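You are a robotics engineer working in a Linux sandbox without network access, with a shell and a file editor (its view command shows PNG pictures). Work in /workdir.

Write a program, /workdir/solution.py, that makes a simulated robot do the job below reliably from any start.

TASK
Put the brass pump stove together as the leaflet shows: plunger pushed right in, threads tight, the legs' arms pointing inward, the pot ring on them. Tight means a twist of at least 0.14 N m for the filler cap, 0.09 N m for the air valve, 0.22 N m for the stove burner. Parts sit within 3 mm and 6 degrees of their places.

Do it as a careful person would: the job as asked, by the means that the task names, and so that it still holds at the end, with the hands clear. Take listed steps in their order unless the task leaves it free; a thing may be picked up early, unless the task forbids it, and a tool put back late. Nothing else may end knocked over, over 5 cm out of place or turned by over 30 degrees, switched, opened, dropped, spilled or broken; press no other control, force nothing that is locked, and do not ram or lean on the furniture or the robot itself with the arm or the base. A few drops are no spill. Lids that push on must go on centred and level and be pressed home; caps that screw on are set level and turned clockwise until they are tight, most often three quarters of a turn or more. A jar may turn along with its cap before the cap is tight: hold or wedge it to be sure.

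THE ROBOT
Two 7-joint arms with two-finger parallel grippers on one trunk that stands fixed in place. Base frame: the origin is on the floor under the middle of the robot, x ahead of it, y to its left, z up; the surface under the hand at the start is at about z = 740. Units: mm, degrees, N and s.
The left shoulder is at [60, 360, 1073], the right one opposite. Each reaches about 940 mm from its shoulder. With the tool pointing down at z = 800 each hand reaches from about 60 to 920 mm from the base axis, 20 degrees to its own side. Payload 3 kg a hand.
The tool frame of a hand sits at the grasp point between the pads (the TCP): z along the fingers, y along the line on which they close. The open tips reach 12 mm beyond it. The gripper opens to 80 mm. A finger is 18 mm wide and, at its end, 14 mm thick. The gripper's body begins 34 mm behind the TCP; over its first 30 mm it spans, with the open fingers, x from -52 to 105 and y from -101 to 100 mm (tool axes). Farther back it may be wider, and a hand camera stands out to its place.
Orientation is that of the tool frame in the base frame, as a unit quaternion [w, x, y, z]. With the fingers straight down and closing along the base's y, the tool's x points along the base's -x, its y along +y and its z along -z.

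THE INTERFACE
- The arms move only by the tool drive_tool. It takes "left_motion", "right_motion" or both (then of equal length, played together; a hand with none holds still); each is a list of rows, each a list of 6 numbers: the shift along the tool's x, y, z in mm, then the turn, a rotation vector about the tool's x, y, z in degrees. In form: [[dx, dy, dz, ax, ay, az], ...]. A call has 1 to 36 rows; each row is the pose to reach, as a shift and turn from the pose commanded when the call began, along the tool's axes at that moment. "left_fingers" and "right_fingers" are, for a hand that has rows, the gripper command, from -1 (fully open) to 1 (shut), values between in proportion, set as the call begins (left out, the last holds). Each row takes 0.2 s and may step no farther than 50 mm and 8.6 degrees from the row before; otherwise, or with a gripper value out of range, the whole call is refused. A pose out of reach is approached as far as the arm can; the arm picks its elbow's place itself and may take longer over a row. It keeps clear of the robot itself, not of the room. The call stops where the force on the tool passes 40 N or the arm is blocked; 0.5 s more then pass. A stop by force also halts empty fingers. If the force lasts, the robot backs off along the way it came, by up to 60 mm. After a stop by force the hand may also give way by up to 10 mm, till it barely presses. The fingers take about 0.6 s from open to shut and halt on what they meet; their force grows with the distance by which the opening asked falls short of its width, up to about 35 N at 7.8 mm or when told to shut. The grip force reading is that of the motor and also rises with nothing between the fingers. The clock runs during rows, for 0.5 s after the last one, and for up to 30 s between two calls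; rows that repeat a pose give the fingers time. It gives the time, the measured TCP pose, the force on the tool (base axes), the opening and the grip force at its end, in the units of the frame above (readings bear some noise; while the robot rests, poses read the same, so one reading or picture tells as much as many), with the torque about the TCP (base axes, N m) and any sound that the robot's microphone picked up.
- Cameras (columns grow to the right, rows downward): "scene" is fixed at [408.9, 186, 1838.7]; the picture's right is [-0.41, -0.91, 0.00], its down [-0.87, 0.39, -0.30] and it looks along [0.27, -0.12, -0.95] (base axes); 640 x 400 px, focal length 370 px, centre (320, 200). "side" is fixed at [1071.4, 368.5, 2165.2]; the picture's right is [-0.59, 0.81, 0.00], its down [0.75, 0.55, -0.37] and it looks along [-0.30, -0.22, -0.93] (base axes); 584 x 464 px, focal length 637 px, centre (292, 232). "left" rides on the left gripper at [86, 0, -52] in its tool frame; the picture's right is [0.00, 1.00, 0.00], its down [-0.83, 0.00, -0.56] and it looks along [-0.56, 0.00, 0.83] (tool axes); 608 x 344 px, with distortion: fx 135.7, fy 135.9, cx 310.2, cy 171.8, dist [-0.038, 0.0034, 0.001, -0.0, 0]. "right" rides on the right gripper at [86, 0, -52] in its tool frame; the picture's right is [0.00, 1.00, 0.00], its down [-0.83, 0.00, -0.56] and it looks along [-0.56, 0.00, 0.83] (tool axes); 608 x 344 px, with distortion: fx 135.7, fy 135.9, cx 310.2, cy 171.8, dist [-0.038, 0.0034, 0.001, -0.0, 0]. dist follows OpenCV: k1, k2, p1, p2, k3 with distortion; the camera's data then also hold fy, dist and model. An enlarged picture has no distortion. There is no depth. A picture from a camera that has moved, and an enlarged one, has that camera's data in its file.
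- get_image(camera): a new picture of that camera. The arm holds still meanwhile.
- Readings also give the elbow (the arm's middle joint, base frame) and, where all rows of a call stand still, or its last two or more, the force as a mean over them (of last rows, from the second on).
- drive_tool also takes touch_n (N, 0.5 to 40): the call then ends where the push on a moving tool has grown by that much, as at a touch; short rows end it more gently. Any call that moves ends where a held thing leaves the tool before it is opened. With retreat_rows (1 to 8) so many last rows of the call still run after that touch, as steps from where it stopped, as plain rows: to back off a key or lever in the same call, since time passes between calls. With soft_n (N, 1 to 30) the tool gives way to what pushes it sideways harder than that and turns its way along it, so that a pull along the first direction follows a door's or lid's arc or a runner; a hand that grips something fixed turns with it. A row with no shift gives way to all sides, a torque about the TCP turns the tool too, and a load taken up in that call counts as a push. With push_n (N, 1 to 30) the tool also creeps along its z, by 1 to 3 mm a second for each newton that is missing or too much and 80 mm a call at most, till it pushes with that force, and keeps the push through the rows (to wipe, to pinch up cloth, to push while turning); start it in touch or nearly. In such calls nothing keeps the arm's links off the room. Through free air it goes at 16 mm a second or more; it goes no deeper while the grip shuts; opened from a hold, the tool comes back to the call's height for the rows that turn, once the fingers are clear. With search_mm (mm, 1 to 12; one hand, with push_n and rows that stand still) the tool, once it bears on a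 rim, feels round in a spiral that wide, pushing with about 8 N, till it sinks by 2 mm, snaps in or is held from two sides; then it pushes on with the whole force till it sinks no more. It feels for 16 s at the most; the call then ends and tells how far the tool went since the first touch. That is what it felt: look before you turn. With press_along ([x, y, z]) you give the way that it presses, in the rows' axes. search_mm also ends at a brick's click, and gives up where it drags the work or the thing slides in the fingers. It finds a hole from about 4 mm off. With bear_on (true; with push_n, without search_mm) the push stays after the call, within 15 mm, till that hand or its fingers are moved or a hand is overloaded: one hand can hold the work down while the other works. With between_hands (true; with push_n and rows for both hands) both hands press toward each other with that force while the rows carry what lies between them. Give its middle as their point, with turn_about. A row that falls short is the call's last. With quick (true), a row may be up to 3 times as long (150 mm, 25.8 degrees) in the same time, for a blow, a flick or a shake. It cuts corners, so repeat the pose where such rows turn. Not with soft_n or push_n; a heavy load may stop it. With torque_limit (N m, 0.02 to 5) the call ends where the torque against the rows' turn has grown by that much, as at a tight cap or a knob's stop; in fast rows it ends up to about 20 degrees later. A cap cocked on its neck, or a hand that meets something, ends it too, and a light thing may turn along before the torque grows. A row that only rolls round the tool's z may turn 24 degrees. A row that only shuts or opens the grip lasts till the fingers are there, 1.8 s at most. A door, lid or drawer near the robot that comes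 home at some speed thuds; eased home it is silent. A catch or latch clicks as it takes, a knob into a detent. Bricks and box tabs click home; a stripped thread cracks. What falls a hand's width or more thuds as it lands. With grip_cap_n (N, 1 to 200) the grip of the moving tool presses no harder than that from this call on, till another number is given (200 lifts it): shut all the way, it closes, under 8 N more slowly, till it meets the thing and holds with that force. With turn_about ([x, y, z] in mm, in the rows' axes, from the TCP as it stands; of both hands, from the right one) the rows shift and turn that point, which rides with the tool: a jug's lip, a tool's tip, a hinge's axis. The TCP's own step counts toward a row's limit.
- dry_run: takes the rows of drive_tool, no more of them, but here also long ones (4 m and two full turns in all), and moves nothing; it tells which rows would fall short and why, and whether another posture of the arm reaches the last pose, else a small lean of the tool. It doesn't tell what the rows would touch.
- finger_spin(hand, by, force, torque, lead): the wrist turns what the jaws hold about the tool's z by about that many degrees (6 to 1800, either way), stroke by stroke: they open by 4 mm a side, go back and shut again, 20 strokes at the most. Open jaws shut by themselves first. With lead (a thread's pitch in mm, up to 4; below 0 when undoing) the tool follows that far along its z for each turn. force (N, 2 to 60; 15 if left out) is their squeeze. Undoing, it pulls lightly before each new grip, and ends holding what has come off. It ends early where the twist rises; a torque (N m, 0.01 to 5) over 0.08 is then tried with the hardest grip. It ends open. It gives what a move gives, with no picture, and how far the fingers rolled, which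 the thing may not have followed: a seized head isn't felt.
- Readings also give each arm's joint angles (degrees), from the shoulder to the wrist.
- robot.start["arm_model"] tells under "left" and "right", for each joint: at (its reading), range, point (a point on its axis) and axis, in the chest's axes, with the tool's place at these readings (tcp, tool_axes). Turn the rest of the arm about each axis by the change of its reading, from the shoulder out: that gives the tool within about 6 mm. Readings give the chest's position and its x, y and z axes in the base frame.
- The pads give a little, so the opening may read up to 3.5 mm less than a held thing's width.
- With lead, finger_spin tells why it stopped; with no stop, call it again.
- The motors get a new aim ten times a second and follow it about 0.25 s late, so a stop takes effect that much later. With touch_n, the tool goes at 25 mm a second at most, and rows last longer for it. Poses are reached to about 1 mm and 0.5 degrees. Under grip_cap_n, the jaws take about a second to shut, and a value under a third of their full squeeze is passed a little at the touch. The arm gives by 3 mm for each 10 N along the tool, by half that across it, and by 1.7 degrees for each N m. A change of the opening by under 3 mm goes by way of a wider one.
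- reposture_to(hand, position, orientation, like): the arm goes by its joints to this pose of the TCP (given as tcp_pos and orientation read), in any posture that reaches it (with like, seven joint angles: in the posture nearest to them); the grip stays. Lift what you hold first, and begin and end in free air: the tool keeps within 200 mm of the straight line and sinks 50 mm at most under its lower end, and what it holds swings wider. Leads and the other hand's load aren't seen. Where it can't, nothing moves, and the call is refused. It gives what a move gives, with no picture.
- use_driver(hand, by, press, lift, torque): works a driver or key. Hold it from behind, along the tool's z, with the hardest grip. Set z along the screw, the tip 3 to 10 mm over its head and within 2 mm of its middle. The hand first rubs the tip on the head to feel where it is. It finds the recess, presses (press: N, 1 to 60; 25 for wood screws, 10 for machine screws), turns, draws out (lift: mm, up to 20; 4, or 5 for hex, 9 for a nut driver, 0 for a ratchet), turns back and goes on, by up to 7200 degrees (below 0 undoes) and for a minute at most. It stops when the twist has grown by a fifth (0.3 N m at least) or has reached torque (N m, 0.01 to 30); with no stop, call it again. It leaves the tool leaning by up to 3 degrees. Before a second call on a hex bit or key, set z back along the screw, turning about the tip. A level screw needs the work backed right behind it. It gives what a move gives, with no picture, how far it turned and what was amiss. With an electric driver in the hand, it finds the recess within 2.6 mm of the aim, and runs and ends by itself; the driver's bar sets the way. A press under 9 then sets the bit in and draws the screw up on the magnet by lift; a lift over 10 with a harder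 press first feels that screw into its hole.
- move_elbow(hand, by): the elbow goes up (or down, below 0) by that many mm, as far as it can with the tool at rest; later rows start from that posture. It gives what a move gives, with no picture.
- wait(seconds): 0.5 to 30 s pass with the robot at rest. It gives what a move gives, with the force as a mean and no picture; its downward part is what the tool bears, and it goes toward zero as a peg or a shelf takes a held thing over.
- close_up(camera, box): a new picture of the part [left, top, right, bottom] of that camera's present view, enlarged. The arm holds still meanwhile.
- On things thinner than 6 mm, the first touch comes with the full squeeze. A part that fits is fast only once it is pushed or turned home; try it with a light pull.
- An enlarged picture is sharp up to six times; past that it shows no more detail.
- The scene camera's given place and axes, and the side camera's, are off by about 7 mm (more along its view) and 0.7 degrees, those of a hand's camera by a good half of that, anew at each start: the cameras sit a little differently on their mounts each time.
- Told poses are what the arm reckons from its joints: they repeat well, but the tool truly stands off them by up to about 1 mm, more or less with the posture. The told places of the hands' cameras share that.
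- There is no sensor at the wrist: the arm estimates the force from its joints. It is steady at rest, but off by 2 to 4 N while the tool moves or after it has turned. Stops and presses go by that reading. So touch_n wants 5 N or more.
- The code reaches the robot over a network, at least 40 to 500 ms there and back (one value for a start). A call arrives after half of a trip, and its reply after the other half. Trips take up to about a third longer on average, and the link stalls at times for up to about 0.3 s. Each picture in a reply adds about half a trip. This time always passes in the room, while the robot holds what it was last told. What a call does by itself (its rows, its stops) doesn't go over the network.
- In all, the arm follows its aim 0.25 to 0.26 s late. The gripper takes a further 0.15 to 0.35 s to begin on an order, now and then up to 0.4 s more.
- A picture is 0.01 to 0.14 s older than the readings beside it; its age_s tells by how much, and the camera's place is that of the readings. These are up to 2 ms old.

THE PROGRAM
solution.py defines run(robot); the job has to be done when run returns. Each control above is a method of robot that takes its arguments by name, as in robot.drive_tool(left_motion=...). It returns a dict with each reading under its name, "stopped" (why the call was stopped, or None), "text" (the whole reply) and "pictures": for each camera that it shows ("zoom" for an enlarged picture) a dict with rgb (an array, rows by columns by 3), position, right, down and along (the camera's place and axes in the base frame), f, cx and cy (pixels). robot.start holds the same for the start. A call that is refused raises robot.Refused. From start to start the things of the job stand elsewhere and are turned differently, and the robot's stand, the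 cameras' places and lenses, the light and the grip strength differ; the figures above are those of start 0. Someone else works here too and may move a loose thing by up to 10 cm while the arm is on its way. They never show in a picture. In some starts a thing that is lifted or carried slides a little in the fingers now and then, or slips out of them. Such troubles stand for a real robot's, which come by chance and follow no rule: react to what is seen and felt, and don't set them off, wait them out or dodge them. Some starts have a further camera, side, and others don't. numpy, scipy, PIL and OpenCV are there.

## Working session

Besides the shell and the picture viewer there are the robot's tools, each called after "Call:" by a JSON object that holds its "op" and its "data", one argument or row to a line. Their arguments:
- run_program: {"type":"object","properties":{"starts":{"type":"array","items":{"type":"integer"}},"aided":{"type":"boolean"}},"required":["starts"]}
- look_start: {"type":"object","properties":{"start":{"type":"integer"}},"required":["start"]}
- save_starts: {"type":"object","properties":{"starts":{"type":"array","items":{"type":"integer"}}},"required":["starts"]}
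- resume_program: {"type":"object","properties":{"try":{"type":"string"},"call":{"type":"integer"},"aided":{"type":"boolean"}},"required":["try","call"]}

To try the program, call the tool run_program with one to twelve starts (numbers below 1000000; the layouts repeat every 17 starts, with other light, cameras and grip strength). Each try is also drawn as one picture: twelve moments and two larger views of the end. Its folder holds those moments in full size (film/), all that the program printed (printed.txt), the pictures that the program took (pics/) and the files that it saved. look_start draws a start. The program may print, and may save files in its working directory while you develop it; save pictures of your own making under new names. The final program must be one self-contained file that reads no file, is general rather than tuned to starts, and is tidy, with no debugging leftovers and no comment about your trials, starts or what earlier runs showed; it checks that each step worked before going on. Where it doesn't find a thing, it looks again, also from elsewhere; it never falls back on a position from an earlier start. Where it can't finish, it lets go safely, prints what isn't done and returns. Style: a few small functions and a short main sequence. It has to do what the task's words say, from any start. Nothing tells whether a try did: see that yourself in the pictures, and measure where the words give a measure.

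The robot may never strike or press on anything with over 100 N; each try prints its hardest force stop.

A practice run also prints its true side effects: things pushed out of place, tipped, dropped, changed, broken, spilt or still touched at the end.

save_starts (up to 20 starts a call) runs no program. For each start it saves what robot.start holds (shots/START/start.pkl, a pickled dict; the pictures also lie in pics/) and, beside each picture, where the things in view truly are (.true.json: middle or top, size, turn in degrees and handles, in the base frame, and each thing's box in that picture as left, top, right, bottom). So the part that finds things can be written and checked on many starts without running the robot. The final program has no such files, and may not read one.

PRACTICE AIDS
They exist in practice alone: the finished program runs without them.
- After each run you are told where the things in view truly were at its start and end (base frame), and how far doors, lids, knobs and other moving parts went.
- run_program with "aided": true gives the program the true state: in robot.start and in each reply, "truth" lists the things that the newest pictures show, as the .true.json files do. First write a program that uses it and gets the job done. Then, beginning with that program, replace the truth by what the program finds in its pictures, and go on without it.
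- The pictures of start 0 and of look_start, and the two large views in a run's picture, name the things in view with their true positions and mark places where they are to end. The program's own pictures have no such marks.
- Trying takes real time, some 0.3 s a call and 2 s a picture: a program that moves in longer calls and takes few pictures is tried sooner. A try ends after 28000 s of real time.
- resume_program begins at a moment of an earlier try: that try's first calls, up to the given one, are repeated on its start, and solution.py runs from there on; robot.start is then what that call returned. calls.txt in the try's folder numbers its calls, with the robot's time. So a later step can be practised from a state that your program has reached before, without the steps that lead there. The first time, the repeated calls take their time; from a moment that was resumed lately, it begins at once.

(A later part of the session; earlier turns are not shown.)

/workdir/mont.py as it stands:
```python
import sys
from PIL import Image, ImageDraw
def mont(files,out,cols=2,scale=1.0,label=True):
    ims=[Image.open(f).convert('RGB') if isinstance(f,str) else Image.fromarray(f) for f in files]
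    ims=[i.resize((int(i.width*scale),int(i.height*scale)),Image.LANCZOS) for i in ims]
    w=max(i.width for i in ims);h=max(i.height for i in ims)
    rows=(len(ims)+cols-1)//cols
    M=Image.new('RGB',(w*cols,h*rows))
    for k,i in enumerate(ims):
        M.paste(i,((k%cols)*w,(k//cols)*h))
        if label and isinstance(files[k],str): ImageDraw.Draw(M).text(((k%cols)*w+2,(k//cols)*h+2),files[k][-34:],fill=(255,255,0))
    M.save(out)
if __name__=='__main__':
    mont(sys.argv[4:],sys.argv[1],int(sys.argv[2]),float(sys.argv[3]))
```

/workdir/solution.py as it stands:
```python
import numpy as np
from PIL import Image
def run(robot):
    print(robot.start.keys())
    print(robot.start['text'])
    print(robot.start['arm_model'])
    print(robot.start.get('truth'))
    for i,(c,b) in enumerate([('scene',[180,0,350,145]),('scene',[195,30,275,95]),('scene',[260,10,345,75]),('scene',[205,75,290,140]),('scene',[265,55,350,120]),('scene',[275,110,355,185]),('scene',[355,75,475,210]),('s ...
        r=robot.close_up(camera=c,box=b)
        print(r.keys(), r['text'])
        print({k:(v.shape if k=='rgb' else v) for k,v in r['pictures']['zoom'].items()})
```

View /workdir/v/a.png

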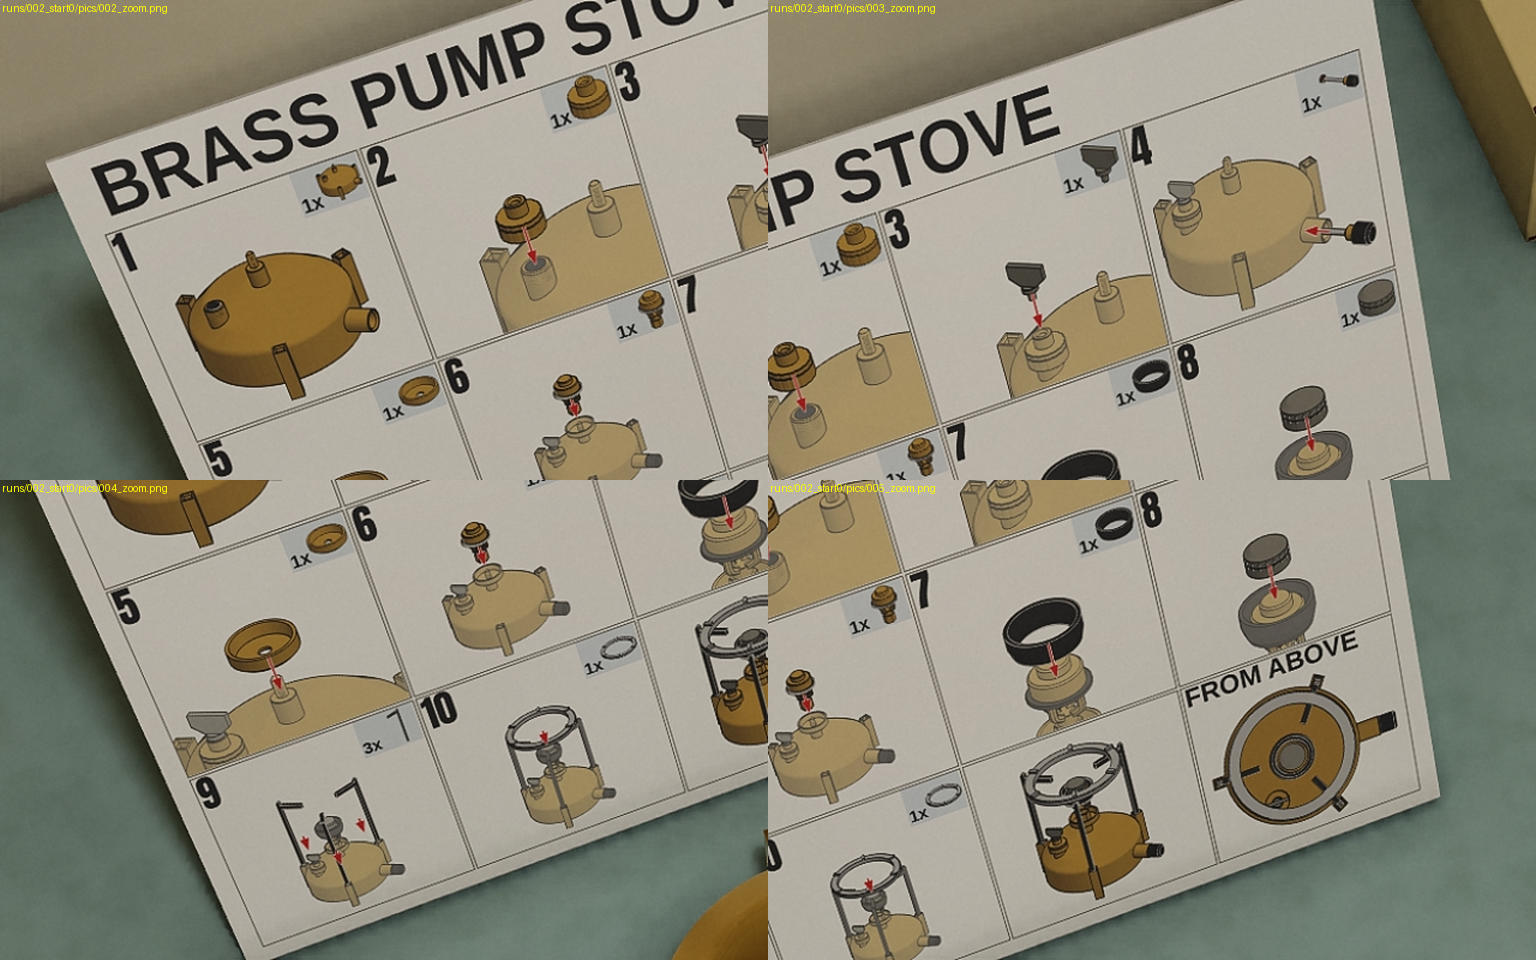

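View /workdir/v/b.png

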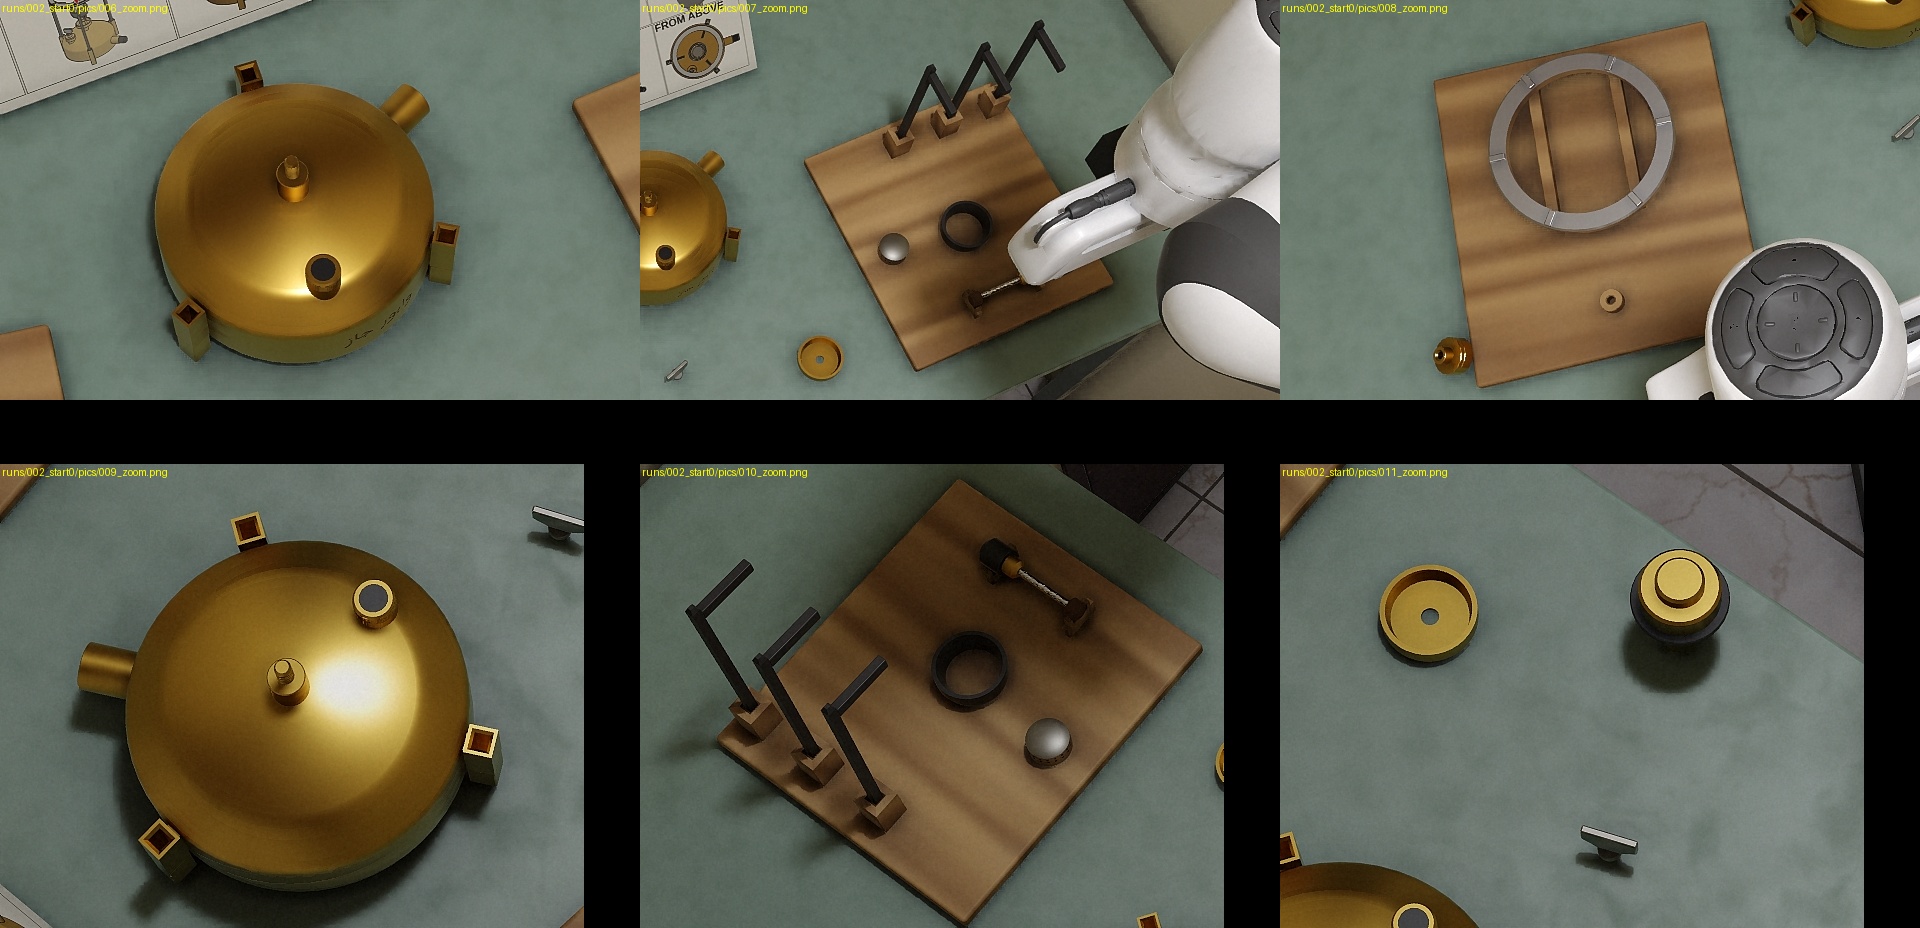

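```bash
cd /workdir; cat shots/0/pics/000_scene.true.json | head -c 700; echo; cat > lay.py <<'E'
import json,glob,pickle,numpy as np
T={}
for s in range(17):
    d={}
    for f in glob.glob(f'shots/{s}/pics/*.true.json'):
        j=json.load(open(f))
        for t in (j if isinstance(j,list) else j['things']):
            d[(t['name'],tuple(t['centre']))]=t
    T[s]=list(d.values())
names=sorted({t['name'] for s in T for t in T[s]})
if __name__=='__main__':
  for n in names:
    print(n, {tuple(t['size']) for s in T for t in T[s] if t['name']==n})
    print(' | '.join(f"{s}:"+';'.join('%d,%d,%d y%d'%(*t['centre'],t['yaw'])+(' T%d'%t['tilt'] if t['tilt'] else '') for t in T[s] if t['name']==n) for s in T))
  for s in range(17):
    p=pickle.load(open(f'shots/{s}/start.pkl','rb'))
    print(s,p['chest position'],p['left_tcp_pos'],p['right_tcp_pos'],p['arm_model']['left']['point'][0],[(k,v['position'].round().tolist(),v['f'],v['rgb'].shape[:2]) for k,v in p['pictures'].items() if k!='right'])
E
python3 lay.py; python3 mont.py v/a.png 3 1 shots/{1..9}/pics/000_scene.png;  python3 mont.py v/b.png 3 1 shots/{10..16}/pics/000_scene.png
```

```text
{"time_s": 0.0, "things": [{"name": "brass stove tank", "centre": [867.0, 7.0, 798.0], "size": [205.0, 175.0, 116.0], "yaw": -66.0, "tilt": 0, "foot_top_z": [740.0, 856.0], "box": [284, 121, 341, 178]}, {"name": "pump plunger", "centre": [651.0, -306.0, 773.0], "size": [22.0, 22.0, 91.0], "yaw": -180.0, "tilt": 90, "foot_top_z": [761.0, 785.0], "box": [418, 167, 438, 178]}, {"name": "spirit dish", "centre": [664.0, -95.0, 746.0], "size": [48.0, 48.0, 12.0], "yaw": -141.0, "tilt": 0, "foot_top_z": [740.0, 752.0], "box": [360, 188, 376, 204]}, {"name": "flame ring", "centre": [730.0, -300.0, 761.0], "size": [55.0, 55.0, 18.0], "yaw":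 -90.0, "tilt": 0, "foot_top_z": [752.0, 770.0], "box": [408,
air valve {(28.0, 12.0, 28.0)}
0:710,51,754 y109 | 1:754,504,766 y-10 | 2:921,236,754 y-84 | 3:568,380,754 y116 | 4:921,293,754 y151 | 5:752,431,754 y79 | 6:600,223,754 y-157 | 7:572,221,754 y66 | 8:651,452,766 y50 | 9:703,138,754 y-144 | 10:696,198,754 y-142 | 11:873,65,754 y14 | 12:704,212,766 y-22 | 13:574,232,754 y-136 | 14:590,441,754 y-77 | 15:604,527,754 y24 | 16:573,88,754 y65
brass stove tank {(205.0, 175.0, 116.0)}
0:867,7,798 y-66 | 1:776,99,798 y-108 | 2:776,10,798 y86 | 3:811,85,798 y16 | 4:701,39,798 y138 | 5:866,-7,798 y-78 | 6:815,9,798 y-138 | 7:865,10,798 y-90 | 8:884,28,798 y-100 | 9:850,-20,798 y31 | 10:776,22,798 y-112 | 11:705,-2,798 y-3 | 12:790,-69,798 y179 | 13:806,6,798 y-147 | 14:766,48,798 y138 | 15:816,99,798 y-180 | 16:800,-11,798 y20
burner board {(240.0, 270.0, 42.0)}
0:745,-300,761 y-90 | 1:754,-198,761 y-83 | 2:755,-311,761 y-80 | 3:745,-200,761 y-90 | 4:745,-250,761 y-90 | 5:747,-291,761 y-85 | 6:746,-325,761 y-92 | 7:743,-298,761 y-88 | 8:745,-250,761 y-90 | 9:745,-300,761 y-90 | 10:746,-275,761 y-89 | 11:745,-250,761 y-90 | 12:745,-300,761 y-90 | 13:745,-300,761 y-90 | 14:747,-266,761 y-89 | 15:745,-200,761 y-90 | 16:758,-315,761 y-96
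filler cap {(30.0, 30.0, 22.0)}
0:689,467,756 y-123 T28 | 1:572,357,751 y50 | 2:676,445,751 y-17 | 3:889,226,757 y-2 T30 | 4:803,233,763 y133 | 5:595,373,751 y-52 | 6:646,119,751 y-104 | 7:760,155,757 y71 T33 | 8:653,244,757 y-73 T34 | 9:664,440,751 y-123 | 10:627,492,751 y72 | 11:591,434,751 y-84 | 12:692,447,751 y-60 | 13:590,301,751 y-175 | 14:621,328,757 y159 T31 | 15:643,176,751 y41 | 16:691,440,751 y48 T180
flame ring {(55.0, 55.0, 18.0)}
0:730,-300,761 y-90 | 1:742,-172,761 y92 | 2:741,-314,761 y-80 | 3:739,-217,761 y-1 | 4:730,-250,761 y-90 | 5:707,-201,761 y-36 | 6:731,-324,761 y-92 | 7:728,-299,761 y-88 | 8:733,-203,761 y-105 | 9:747,-222,761 y115 | 10:731,-276,761 y-89 | 11:801,-150,761 y100 | 12:721,-214,761 y-161 | 13:730,-300,761 y-90 | 14:773,-152,761 y-73 | 15:730,-200,761 y-90 | 16:744,-313,761 y-96
flame spreader {(32.0, 32.0, 17.0)}
0:740,-218,760 y99 | 1:827,-113,760 y-28 | 2:901,-246,748 y51 | 3:687,-360,748 y146 | 4:600,-160,755 y-70 T32 | 5:692,-62,748 y132 | 6:698,-428,760 y115 | 7:660,-77,748 y142 | 8:585,-91,748 y-121 | 9:731,-470,748 y-36 T180 | 10:592,-333,748 y-77 | 11:928,-228,748 y-72 | 12:713,-451,748 y118 | 13:771,-453,748 y-163 | 14:563,-313,748 y-77 T180 | 15:868,-60,748 y152 | 16:817,-483,748 y-92
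grate board {(240.0, 270.0, 24.0)}
0:766,313,752 y-101 | 1:732,399,752 y-99 | 2:765,280,752 y-90 | 3:778,354,752 y-87 | 4: | 5: | 6:765,280,752 y-90 | 7:754,288,752 y-90 | 8:748,367,752 y-96 | 9:728,270,752 y-93 | 10:775,326,752 y-94 | 11:777,331,752 y-88 | 12:761,281,752 y-89 | 13:765,280,752 y-90 | 14:771,337,752 y-94 | 15:782,405,752 y-88 | 16:757,268,752 y-97
pot ring {(156.0, 156.0, 13.0)}
0:810,305,768 y-101 | 1:777,392,768 y-99 | 2:810,280,768 y-90 | 3:823,357,768 y-87 | 4:799,352,768 y-92 | 5:810,280,768 y-90 | 6:810,280,768 y-90 | 7:799,288,768 y-90 | 8:792,362,768 y-96 | 9:773,267,768 y-93 | 10:820,323,768 y-94 | 11:865,207,756 y-86 T7 | 12:830,156,758 y165 T9 | 13:810,280,768 y-90 | 14:815,334,768 y-94 | 15:827,407,768 y-88 | 16:802,262,768 y-97
pump plunger {(22.0, 22.0, 91.0)}
0:651,-306,773 y-180 T90 | 1:661,-214,773 y-173 T90 | 2:663,-333,773 y-170 T90 | 3:651,-206,773 y-180 T90 | 4:651,-255,773 y-180 T90 | 5:653,-304,773 y-175 T90 | 6:651,-327,773 y178 T90 | 7:649,-307,773 y-178 T90 | 8:651,-256,773 y-180 T90 | 9:651,-306,773 y-180 T90 | 10:651,-283,773 y-179 T90 | 11:651,-256,773 y-180 T90 | 12:651,-306,773 y-180 T90 | 13:651,-306,773 y-180 T90 | 14:653,-274,773 y-178 T90 | 15:651,-206,773 y-180 T90 | 16:664,-311,773 y174 T90
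spirit dish {(48.0, 48.0, 12.0)}
0:664,-95,746 y-141 | 1:645,367,758 y142 | 2:603,270,746 y17 | 3:589,448,746 y162 | 4:645,437,758 y170 | 5:618,251,753 y-165 T23 | 6:673,205,758 y-90 | 7:633,99,746 y39 | 8:714,517,746 y-44 | 9:630,-37,746 y-118 | 10:600,386,746 y-132 | 11:585,286,746 y-112 | 12:638,-40,746 y133 | 13:702,460,746 y62 | 14:780,456,758 y-92 | 15:601,275,746 y73 | 16:620,193,758 y38
stove burner {(48.0, 48.0, 68.0)}
0:598,10,774 y166 | 1:644,-312,786 y111 | 2:627,12,774 y105 | 3:794,-373,774 y145 | 4:877,-149,786 y-157 | 5:659,1,760 y-147 T73 | 6:586,-20,774 y0 | 7:733,-97,774 y-152 | 8:728,6,774 y-120 | 9:680,-483,760 y172 T73 | 10:598,83,774 y133 | 11:775,-402,774 y-162 | 12:635,-88,774 y-108 T180 | 13:689,-42,760 y141 T73 | 14:938,-219,774 y-134 | 15:582,-37,774 y2 | 16:667,-415,786 y79
stove leg {(54.0, 7.0, 173.0)}
0:824,-280,838 y0 T2;824,-340,838 y0 T2;824,-400,838 y0 T2 | 1:831,-168,838 y7 T2;838,-228,838 y7 T2;845,-288,838 y7 T2 | 2:830,-279,838 y10 T2;840,-338,838 y10 T2;850,-397,838 y10 T2 | 3:824,-180,838 y0 T2;824,-240,838 y0 T2;824,-300,838 y0 T2 | 4:824,-230,838 y0 T2;824,-290,838 y0 T2;824,-350,838 y0 T2 | 5:824,-265,838 y5 T2;829,-325,838 y5 T2;834,-385,838 y5 T2 | 6:826,-307,838 y-2 T2;824,-367,838 y-2 T2;822,-427,838 y-2 T2 | 7:822,-276,838 y2 T2;823,-336,838 y2 T2;825,-396,838 y2 T2 | 8:824,-230,838 y0 T2;824,-290,838 y0 T2;824,-350,838 y0 T2 | 9:824,-280,838 y0 T2;824,-340,838 y0 T2;824,-400,838 y0 T2 | 10:824,-254,838 y1 T2;825,-314,838 y1 T2;827,-374,838 y1 T2 | 11:824,-230,838 y0 T2;824,-290,838 y0 T2;824,-350,838 y0 T2 | 12:824,-280,838 y0 T2;824,-340,838 y0 T2;824,-400,838 y0 T2 | 13:824,-280,838 y0 T2;824,-340,838 y0 T2;824,-400,838 y0 T2 | 14:826,-244,838 y1 T2;827,-304,838 y1 T2;829,-364,838 y1 T2 | 15:824,-180,838 y0 T2;824,-240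,838 y0 T2;824,-300,838 y0 T2 | 16:839,-302,838 y-6 T2;833,-362,838 y-6 T2;827,-422,838 y-6 T2
0 [0.0, -0.0, 1073.0] [502.3, 191.4, 1030.4] [578.5, -252.8, 1093.2] [60.0, 360.0, 0.0] [('scene', [409.0, 186.0, 1839.0], 369.9, (400, 640)), ('left', [416.0, 192.0, 1083.0], 135.7, (344, 608)), ('side', [1071.0, 368.0, 2165.0], 637.4, (464, 584))]
1 [-0.1, 0.0, 1072.9] [481.5, 266.4, 1055.4] [567.3, -190.0, 1106.8] [60.0, 360.0, 0.0] [('scene', [970.0, -406.0, 1650.0], 402.6, (400, 640)), ('left', [395.0, 266.0, 1108.0], 135.7, (344, 608)), ('side', [525.0, 278.0, 1817.0], 474.5, (464, 584))]
2 [-0.1, 0.0, 1073.0] [603.6, 165.0, 1074.4] [523.5, -241.1, 1048.7] [60.0, 360.0, 0.0] [('scene', [461.0, 88.0, 1824.0], 385.9, (400, 640)), ('left', [517.0, 165.0, 1127.0], 135.7, (344, 608)), ('side', [1083.0, -211.0, 2156.0], 611.8, (464, 584))]
3 [-0.1, -0.1, 1072.8] [641.2, 207.0, 1106.3] [519.0, -175.0, 1061.3] [60.0, 360.0, 0.0] [('scene', [311.0, 303.0, 2147.0], 549.5, (400, 640)), ('left', [555.0, 208.0, 1159.0], 135.7, (344, 608)), ('side', [444.0, -184.0, 1825.0], 583.1, (464, 584))]
4 [0.0, 0.1, 1073.1] [543.1, 147.9, 1128.2] [545.9, -327.1, 1097.7] [60.0, 360.0, 0.0] [('scene', [-76.0, 11.0, 1514.0], 322.9, (400, 640)), ('left', [456.0, 148.0, 1180.0], 135.7, (344, 608)), ('side', [848.0, -5.0, 2191.0], 637.4, (464, 584))]
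5 [0.1, -0.1, 1072.9] [515.6, 231.9, 1122.2] [553.0, -318.6, 1103.8] [60.0, 360.0, 0.0] [('scene', [556.0, -289.0, 1795.0], 426.2, (400, 640)), ('left', [429.0, 232.0, 1174.0], 135.7, (344, 608)), ('side', [535.0, 335.0, 1795.0], 342.3, (464, 584))]
6 [-0.1, 0.0, 1073.1] [594.1, 127.6, 1031.0] [522.9, -352.5, 1064.7] [60.0, 360.0, 0.0] [('scene', [537.0, -322.0, 1768.0], 420.9, (400, 640)), ('left', [508.0, 128.0, 1083.0], 135.7, (344, 608)), ('side', [1138.0, -105.0, 2094.0], 637.4, (464, 584))]
7 [0.1, -0.1, 1073.0] [660.3, 136.5, 1074.8] [507.8, -283.6, 1041.4] [60.0, 360.0, 0.0] [('scene', [1012.0, 518.0, 1551.0], 395.4, (400, 640)), ('left', [574.0, 137.0, 1127.0], 135.7, (344, 608)), ('side', [552.0, -170.0, 1771.0], 560.8, (464, 584))]
8 [0.2, -0.2, 1073.0] [488.1, 192.8, 1033.3] [536.4, -286.7, 1064.8] [60.0, 360.0, 0.0] [('scene', [1121.0, 533.0, 1661.0], 419.2, (400, 640)), ('left', [401.0, 193.0, 1086.0], 135.7, (344, 608)), ('side', [572.0, 157.0, 1863.0], 452.7, (464, 584))]
9 [-0.1, -0.1, 1073.1] [611.3, 257.1, 1061.8] [600.4, -346.0, 1091.3] [60.0, 360.0, 0.0] [('scene', [498.0, 301.0, 1862.0], 308.8, (400, 640)), ('left', [525.0, 258.0, 1114.0], 135.7, (344, 608)), ('side', [1090.0, -121.0, 1862.0], 523.5, (464, 584))]
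10 [-0.1, 0.0, 1072.9] [630.0, 223.7, 1123.5] [554.8, -200.7, 1029.0] [60.0, 360.0, 0.0] [('scene', [976.0, 556.0, 1714.0], 383.6, (400, 640)), ('left', [544.0, 224.0, 1176.0], 135.7, (344, 608)), ('side', [334.0, 271.0, 2195.0], 564.7, (464, 584))]
11 [-0.2, -0.1, 1073.0] [588.3, 282.7, 1068.1] [568.3, -216.3, 1056.6] [60.0, 360.0, 0.0] [('scene', [538.0, 50.0, 1954.0], 509.4, (400, 640)), ('left', [502.0, 283.0, 1120.0], 135.7, (344, 608)), ('side', [983.0, -345.0, 2237.0], 580.5, (464, 584))]
12 [0.0, 0.0, 1073.1] [593.4, 166.5, 1096.7] [620.7, -319.3, 1028.5] [60.0, 360.0, 0.0] [('scene', [507.0, 22.0, 1887.0], 523.5, (400, 640)), ('left', [507.0, 166.0, 1149.0], 135.7, (344, 608))]
13 [0.2, -0.1, 1072.9] [644.4, 193.5, 1118.4] [556.9, -358.4, 1068.5] [60.0, 360.0, 0.0] [('scene', [537.0, -139.0, 1878.0], 549.5, (400, 640)), ('left', [558.0, 194.0, 1171.0], 135.7, (344, 608)), ('side', [1028.0, -18.0, 2218.0], 637.4, (464, 584))]
14 [-0.1, 0.0, 1073.1] [646.8, 200.8, 1098.5] [468.4, -242.3, 1062.4] [60.0, 360.0, 0.0] [('scene', [565.0, -271.0, 1779.0], 405.4, (400, 640)), ('left', [560.0, 201.0, 1151.0], 135.7, (344, 608)), ('side', [940.0, 498.0, 2101.0], 538.7, (464, 584))]
15 [-0.1, 0.0, 1073.0] [560.2, 243.5, 1084.1] [527.9, -219.8, 1046.9] [60.0, 360.0, 0.0] [('scene', [989.0, 590.0, 1675.0], 381.2, (400, 640)), ('left', [474.0, 244.0, 1137.0], 135.7, (344, 608)), ('side', [463.0, -116.0, 1790.0], 486.2, (464, 584))]
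16 [-0.0, 0.1, 1073.0] [624.1, 193.7, 1099.8] [482.1, -259.7, 1061.9] [60.0, 360.0, 0.0] [('scene', [293.0, -412.0, 1734.0], 527.0, (400, 640)), ('left', [538.0, 194.0, 1152.0], 135.7, (344, 608)), ('side', [894.0, -119.0, 1892.0], 524.2, (464, 584))]
```

View /workdir/v/a.png

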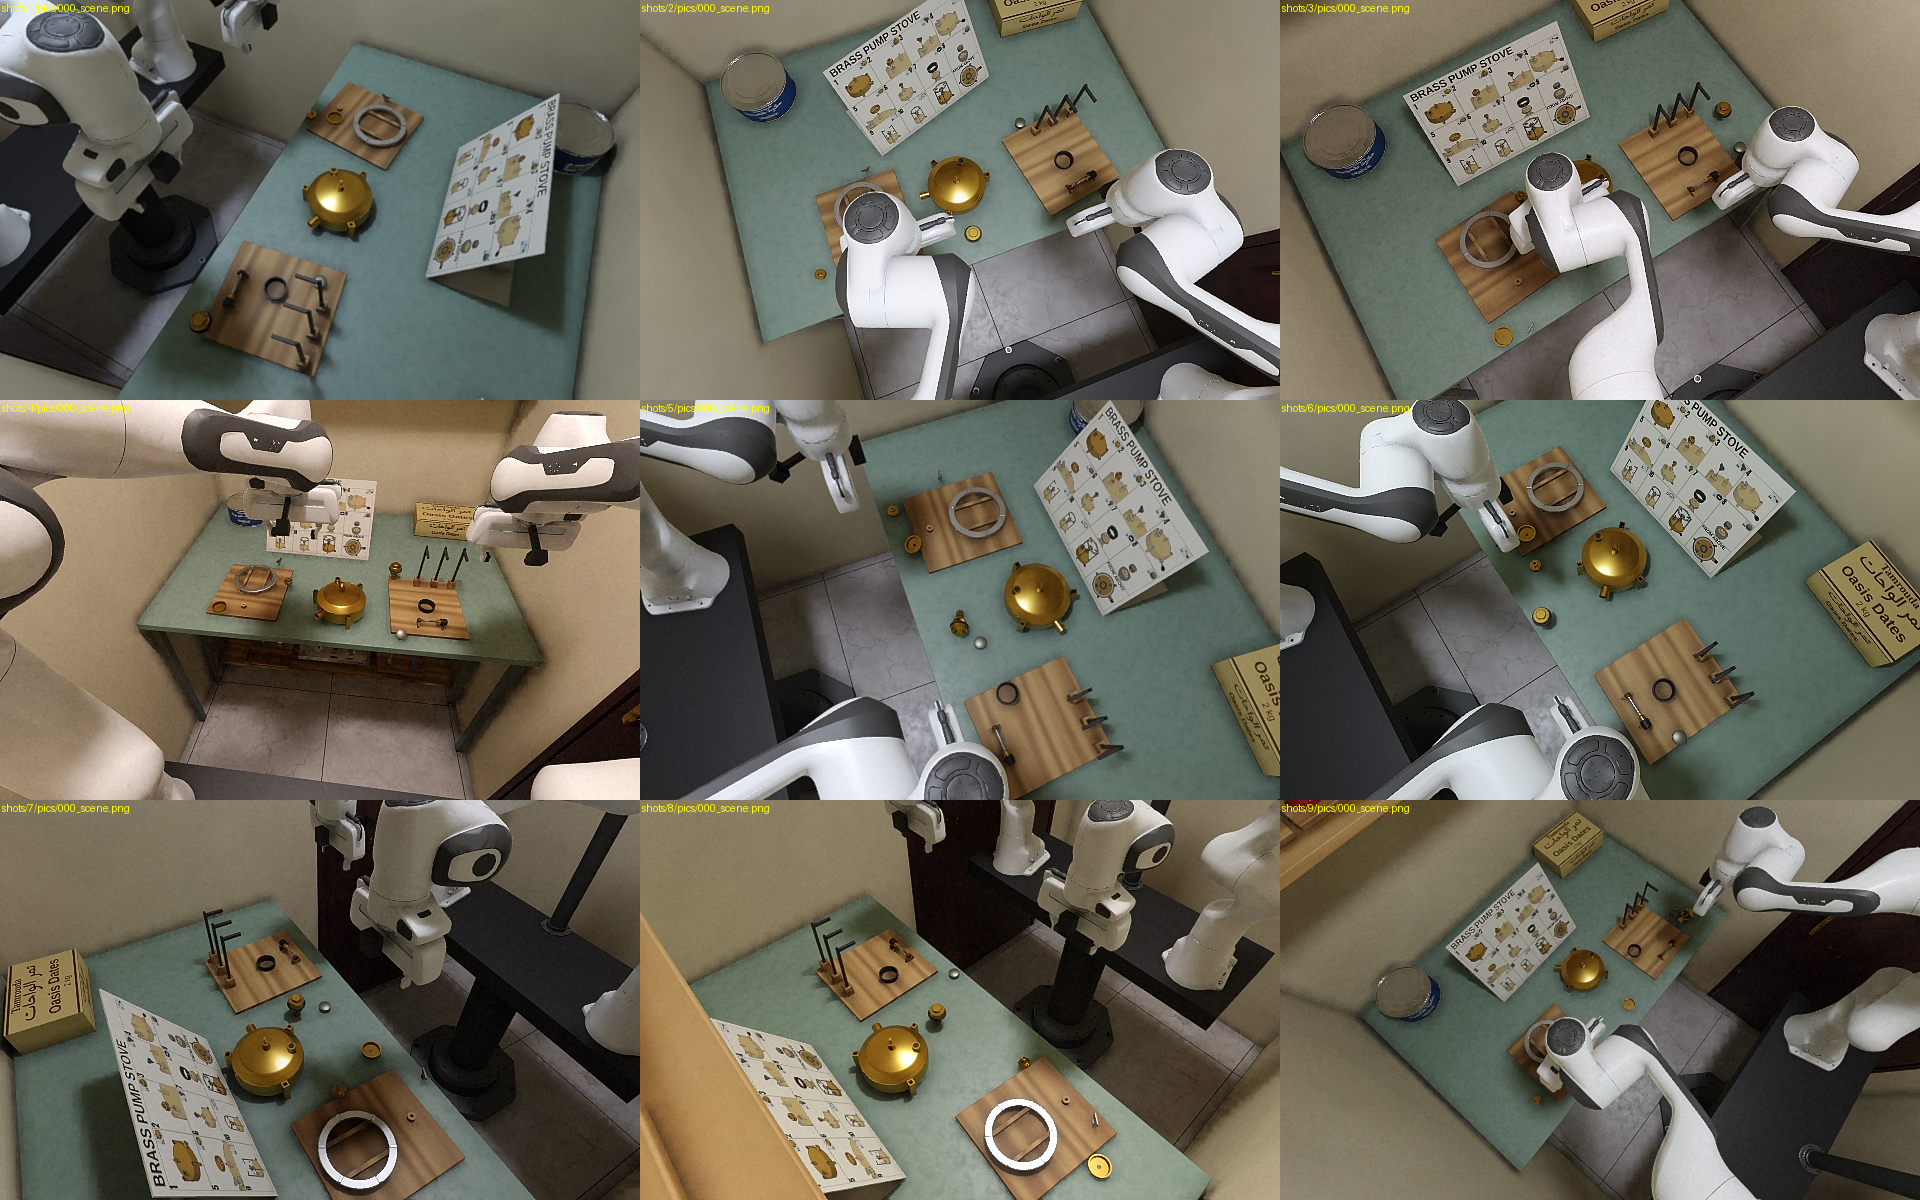

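View /workdir/v/b.png

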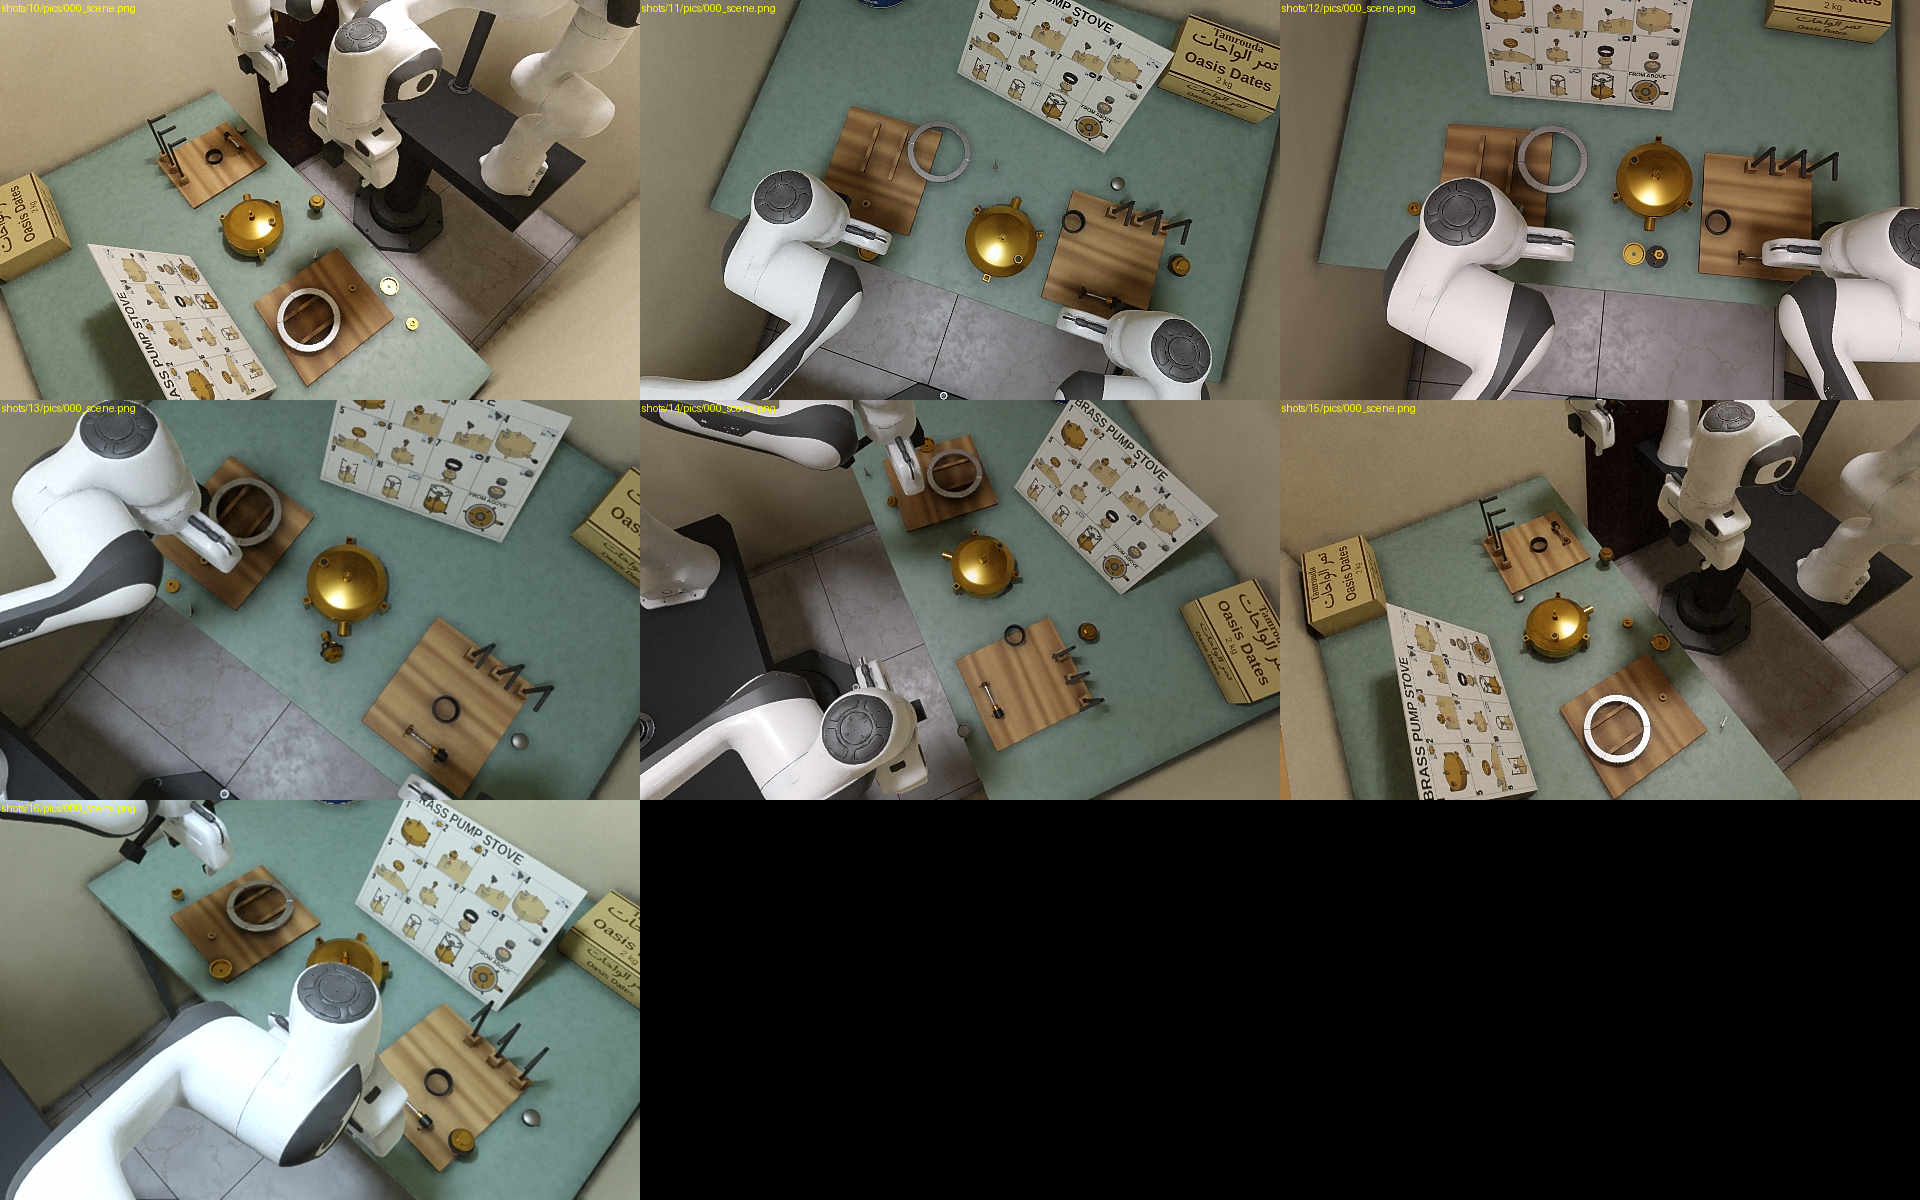

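```bash
cd /workdir; mkdir -p dev; cat > dev/lib0.py <<'E'
import numpy as np, pickle, time, cv2
from scipy.spatial.transform import Rotation as Rot
def unit(v): v=np.asarray(v,float); return v/np.linalg.norm(v)
def pose(p=(0,0,0),R=np.eye(3)):
    T=np.eye(4);T[:3,:3]=R;T[:3,3]=p;return T
def rv(v): return Rot.from_rotvec(v,degrees=True).as_matrix()
DOWN=np.diag([-1.,1,-1])
CAM=pose([86.7,0,-52.5],np.array([[0,1,0],[-.827,0,-.5622],[-.5622,0,.827]]).T)
class B:
    def __init__(s,robot):
        s.r=robot;s.s=dict(robot.start);s.log=[];s.t0=time.time()
    def call(s,name,**k):
        r=getattr(s.r,name)(**k)
        s.s.update({a:b for a,b in r.items()})
        return r
    def T(s,h):
        q=s.s[h+'_orientation'];return pose(s.s[h+'_tcp_pos'],Rot.from_quat([*q[1:],q[0]]).as_matrix())
    def move(s,h,T,step=40,f=None,**k):
        for it in range(5):
            D=np.linalg.inv(s.T(h))@T
            v=np.r_[D[:3,3],Rot.from_matrix(D[:3,:3]).as_rotvec(degrees=True)]
            n=int(max(np.linalg.norm(v[:3])/step,np.linalg.norm(v[3:])/8))+1
            rows=[(v*(i+1)/n).tolist() for i in range(min(n,36))]
            if f is not None:k[h+'_fingers']=f
            r=s.call('drive_tool',**{h+'_motion':rows},**k)
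            if n<=36 or r['stopped']:break
        D=np.linalg.inv(s.T(h))@T
        if r['stopped'] or np.linalg.norm(D[:3,3])>2: print('move',h,T[:3,3].round(),r['stopped'],D[:3,3].round(1))
        return r
    def grip(s,h,w,**k):
        return s.call('drive_tool',**{h+'_motion':[[0]*6],h+'_fingers':1-w/40},**k)
    def zoom(s,cam,box,tag=''):
        r=s.r.close_up(camera=cam,box=[int(b) for b in box]);p=dict(r['pictures']['zoom'])
        p.update(tag=tag,cam=cam,box=box,state={k:v for k,v in s.s.items() if k not in('pictures','text','truth')},truth=r.get('truth'))
        s.log.append(p);return p
    def look(s,h,P,size,tag=''):
        C=s.T(h)@CAM;q=np.linalg.inv(C)@[*P,1];x=q[:2]/q[2];r2=x@x
        u=x*(1-.038*r2+.0034*r2*r2)*135.8+[310.2,171.8]
        hh=max(135.8*size/2/q[2],28.7);w=hh*608/344
        return s.zoom(h,[u[0]-w,u[1]-hh,u[0]+w,u[1]+hh],tag)
    def view(s,P,az,el,d):
        "tool pose whose camera looks at P from distance d; az = heading of view"
        R=rv([0,0,az])@rv([0,el-55.8,0])@DOWN
        c=np.array(P)-d*(R@CAM[:3,2]);return pose(c-R@CAM[:3,3],R)
    def save(s): pickle.dump(s.log,open('log.pkl','wb'));print('real',time.time()-s.t0)
    def truth(s,n): return [t for t in s.r.start['truth'] if t['name']==n][0]
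E
cat > dev/e1.py <<'E'
def run(robot):
    b=B(robot)
    t=time.time()
    r=b.move('left',pose([500,200,1000],DOWN));print(r['text'],r.keys(),r['pictures'].keys(),time.time()-t)
    print(r['left_orientation'],r['left_tcp_pos'])
    for w in (80,40,0):
        t=time.time();r=b.grip('left',w);print(r['left_grip_width'],r['left_finger_force'],r['time_s'],time.time()-t)
        t=time.time();p=b.zoom('left',[170,170,450,328]);print({k:v for k,v in p.items() if k not in('rgb','state','truth')},time.time()-t)
    b.zoom('left',[260,205,361,262])
    b.grip('left',40)
    b.move('right',b.view([500,200,1050],90,20,400));b.look('right',[500,200,1100],330)
    b.look('right',[500,200,1030],110)
    b.move('left',pose([500,200,1000],rv([0,0,-90])@DOWN))
    b.look('right',[500,200,1100],330);b.look('right',[500,200,1030],110)
    print(b.s['text'])
    print(robot.dry_run(left_motion=[[0,0,100,0,0,0],[0,500,100,0,0,0]]))
    print(robot.dry_run(left_motion=[[0,0,100,0,0,0]]))
    b.save()
E
cat dev/lib0.py dev/e1.py > solution.py
```

```text
(no output)
```

Call:
{"op": "run_program", "data": {
  "starts": [11]
}}

```text
start 11: the program ran to its end; ended at 18 s after 17 calls; force stops 0; side effects: none; picture: runs/003_start11/film.png
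truly, at the start (base frame, mm): brass stove tank middle [705.0, -2.0, 798.0], turned -3.0 degrees; pump plunger middle [651.0, -256.0, 773.0], turned -180.0 degrees; spirit dish middle [585.0, 286.0, 746.0], turned -112.0 degrees; flame ring middle [801.0, -150.0, 761.0], turned 100.0 degrees; flame spreader middle [928.0, -228.0, 748.0], turned -72.0 degrees; stove leg middle [824.0, -230.0, 838.0], turned 0.0 degrees; stove leg middle [824.0, -290.0, 838.0], turned 0.0 degrees; stove leg middle [824.0, -350.0, 838.0], turned 0.0 degrees; pot ring middle [865.0, 207.0, 756.0], turned -86.0 degrees; filler cap middle [591.0, 434.0, 751.0], turned -84.0 degrees; air valve middle [873.0, 65.0, 754.0], turned 14.0 degrees; stove burner middle [775.0, -402.0, 774.0], turned -162.0 degrees; burner board middle [745.0, -250.0, 761.0], turned -90.0 degrees; grate board middle [777.0, 331.0, 752.0], turned -88.0 degrees
truly, at the end (base frame, mm): brass stove tank middle [705.0, -2.0, 798.0], turned -3.0 degrees; pump plunger middle [651.0, -256.0, 773.0], turned -180.0 degrees; spirit dish middle [585.0, 286.0, 746.0], turned -112.0 degrees; flame ring middle [801.0, -150.0, 761.0], turned 100.0 degrees; flame spreader middle [928.0, -228.0, 748.0], turned -72.0 degrees; stove leg middle [824.0, -230.0, 838.0], turned 0.0 degrees; stove leg middle [824.0, -290.0, 838.0], turned 0.0 degrees; stove leg middle [824.0, -350.0, 838.0], turned 0.0 degrees; pot ring middle [865.0, 207.0, 756.0], turned -86.0 degrees; filler cap middle [591.0, 434.0, 751.0], turned -84.0 degrees; air valve middle [873.0, 65.0, 754.0], turned 14.0 degrees; stove burner middle [775.0, -402.0, 774.0], turned -162.0 degrees; grate board middle [777.0, 331.0, 752.0], turned -88.0 degrees
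grip_width', 'right_finger_force', 'right_joint angles', 'right_elbow', "left joints allow a turn about the tool's z of", 'chest position', 'chest axes', 'pictures']) dict_keys([]) 1.2816236019134521
[0.001, 0.001, 1.0, 0.001] [499.8, 199.7, 1000.1]
79.9 0.0 2.5 0.7421808242797852
{'position': array([ 413.6,  200.4, 1052.3]), 'right': array([0.0036, 1.    , 0.001 ]), 'down': array([ 0.8278, -0.0035,  0.561 ]), 'along': array([ 0.561 , -0.0012, -0.8279]), 'f': 271.9, 'cx': 304.4, 'cy': 5.7, 'age_s': 0.082, 'tag': '', 'cam': 'left', 'box': [170, 170, 450, 328]} 0.9905731678009033
40.1 0.0 4.5 1.1430072784423828
{'position': array([ 413.6,  200.4, 1052.4]), 'right': array([0.0036, 1.    , 0.001 ]), 'down': array([ 0.8277, -0.0036,  0.561 ]), 'along': array([ 0.561 , -0.0013, -0.8279]), 'f': 271.9, 'cx': 304.4, 'cy': 5.7, 'age_s': 0.093, 'tag': '', 'cam': 'left', 'box': [170, 170, 450, 328]} 0.8862802982330322
0.0 18.7 6.4 1.194171667098999
{'position': array([ 413.6,  200.4, 1052.4]), 'right': array([0.0036, 1.    , 0.001 ]), 'down': array([ 0.8277, -0.0036,  0.561 ]), 'along': array([ 0.561 , -0.0013, -0.8278]), 'f': 271.9, 'cx': 304.4, 'cy': 5.7, 'age_s': 0.104, 'tag': '', 'cam': 'left', 'box': [170, 170, 450, 328]} 1.1960484981536865
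time_s: 16.4
left_tcp_pos: [500.2, 199.9, 1000.2]
left_orientation: [-0.002, 0.709, 0.705, -0.001]
left_ft_force: [-1.8, -0.2, 0.4]
left_torque: [0.26, -0.13, 0.43]
left_grip_width: 40.1
left_finger_force: 0.1
left_joint angles: [17.1, -8.0, 2.8, 139.1, 0.5, 49.2, -70.6]
left_elbow: [95.0, 345.1, 1397.1]
right_tcp_pos: [500.3, -74.7, 1195.1]
right_orientation: [-0.218, 0.673, -0.672, -0.219]
right_ft_force: [-0.1, -3.6, 0.8]
right_torque: [0.49, -0.33, -0.03]
right_grip_width: 79.9
right_finger_force: 0.0
right_joint angles: [27.5, -15.5, -3.5, 124.1, 36.9, 60.9, -81.5]
right_elbow: [57.8, -367.0, 1400.0]
left joints allow a turn about the tool's z of: [140.0, -190.0]
chest position: [-0.2, -0.1, 1073.0]
chest axes: [[1.0, 0.0, 0.0], [0.0, 1.0, 0.0], [0.0, 0.0, 1.0]]
{'stopped': None, 'text': 'left hand would fall short: row 2 (row 2: the arm is stretched; short by 149.0 mm and 0.0 degrees; no clear posture reaches the last pose from here)', 'left hand would fall short': 'row 2 (row 2: the arm is stretched; short by 149.0 mm and 0.0 degrees; no clear posture reaches the last pose from here)', 'pictures': {}}
{'stopped': None, 'text': 'every row is in reach', 'every row is in reach': '', 'pictures': {}}
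real 20.030633687973022
```

```bash
cd /workdir; ls runs/003_start11 runs/003_start11/pics | grep -v json; python3 mont.py v/a.png 3 1 runs/003_start11/pics/*zoom.png runs/003_start11/film/11*
```

```text
runs/003_start11:
calls.txt
film
film.png
log.pkl
pics
printed.txt
solution.py

runs/003_start11/pics:
000_left.png
000_right.png
000_scene.png
000_side.png
003_zoom.png
005_zoom.png
008_zoom.png
009_zoom.png
013_zoom.png
014_zoom.png
016_zoom.png
017_zoom.png
```

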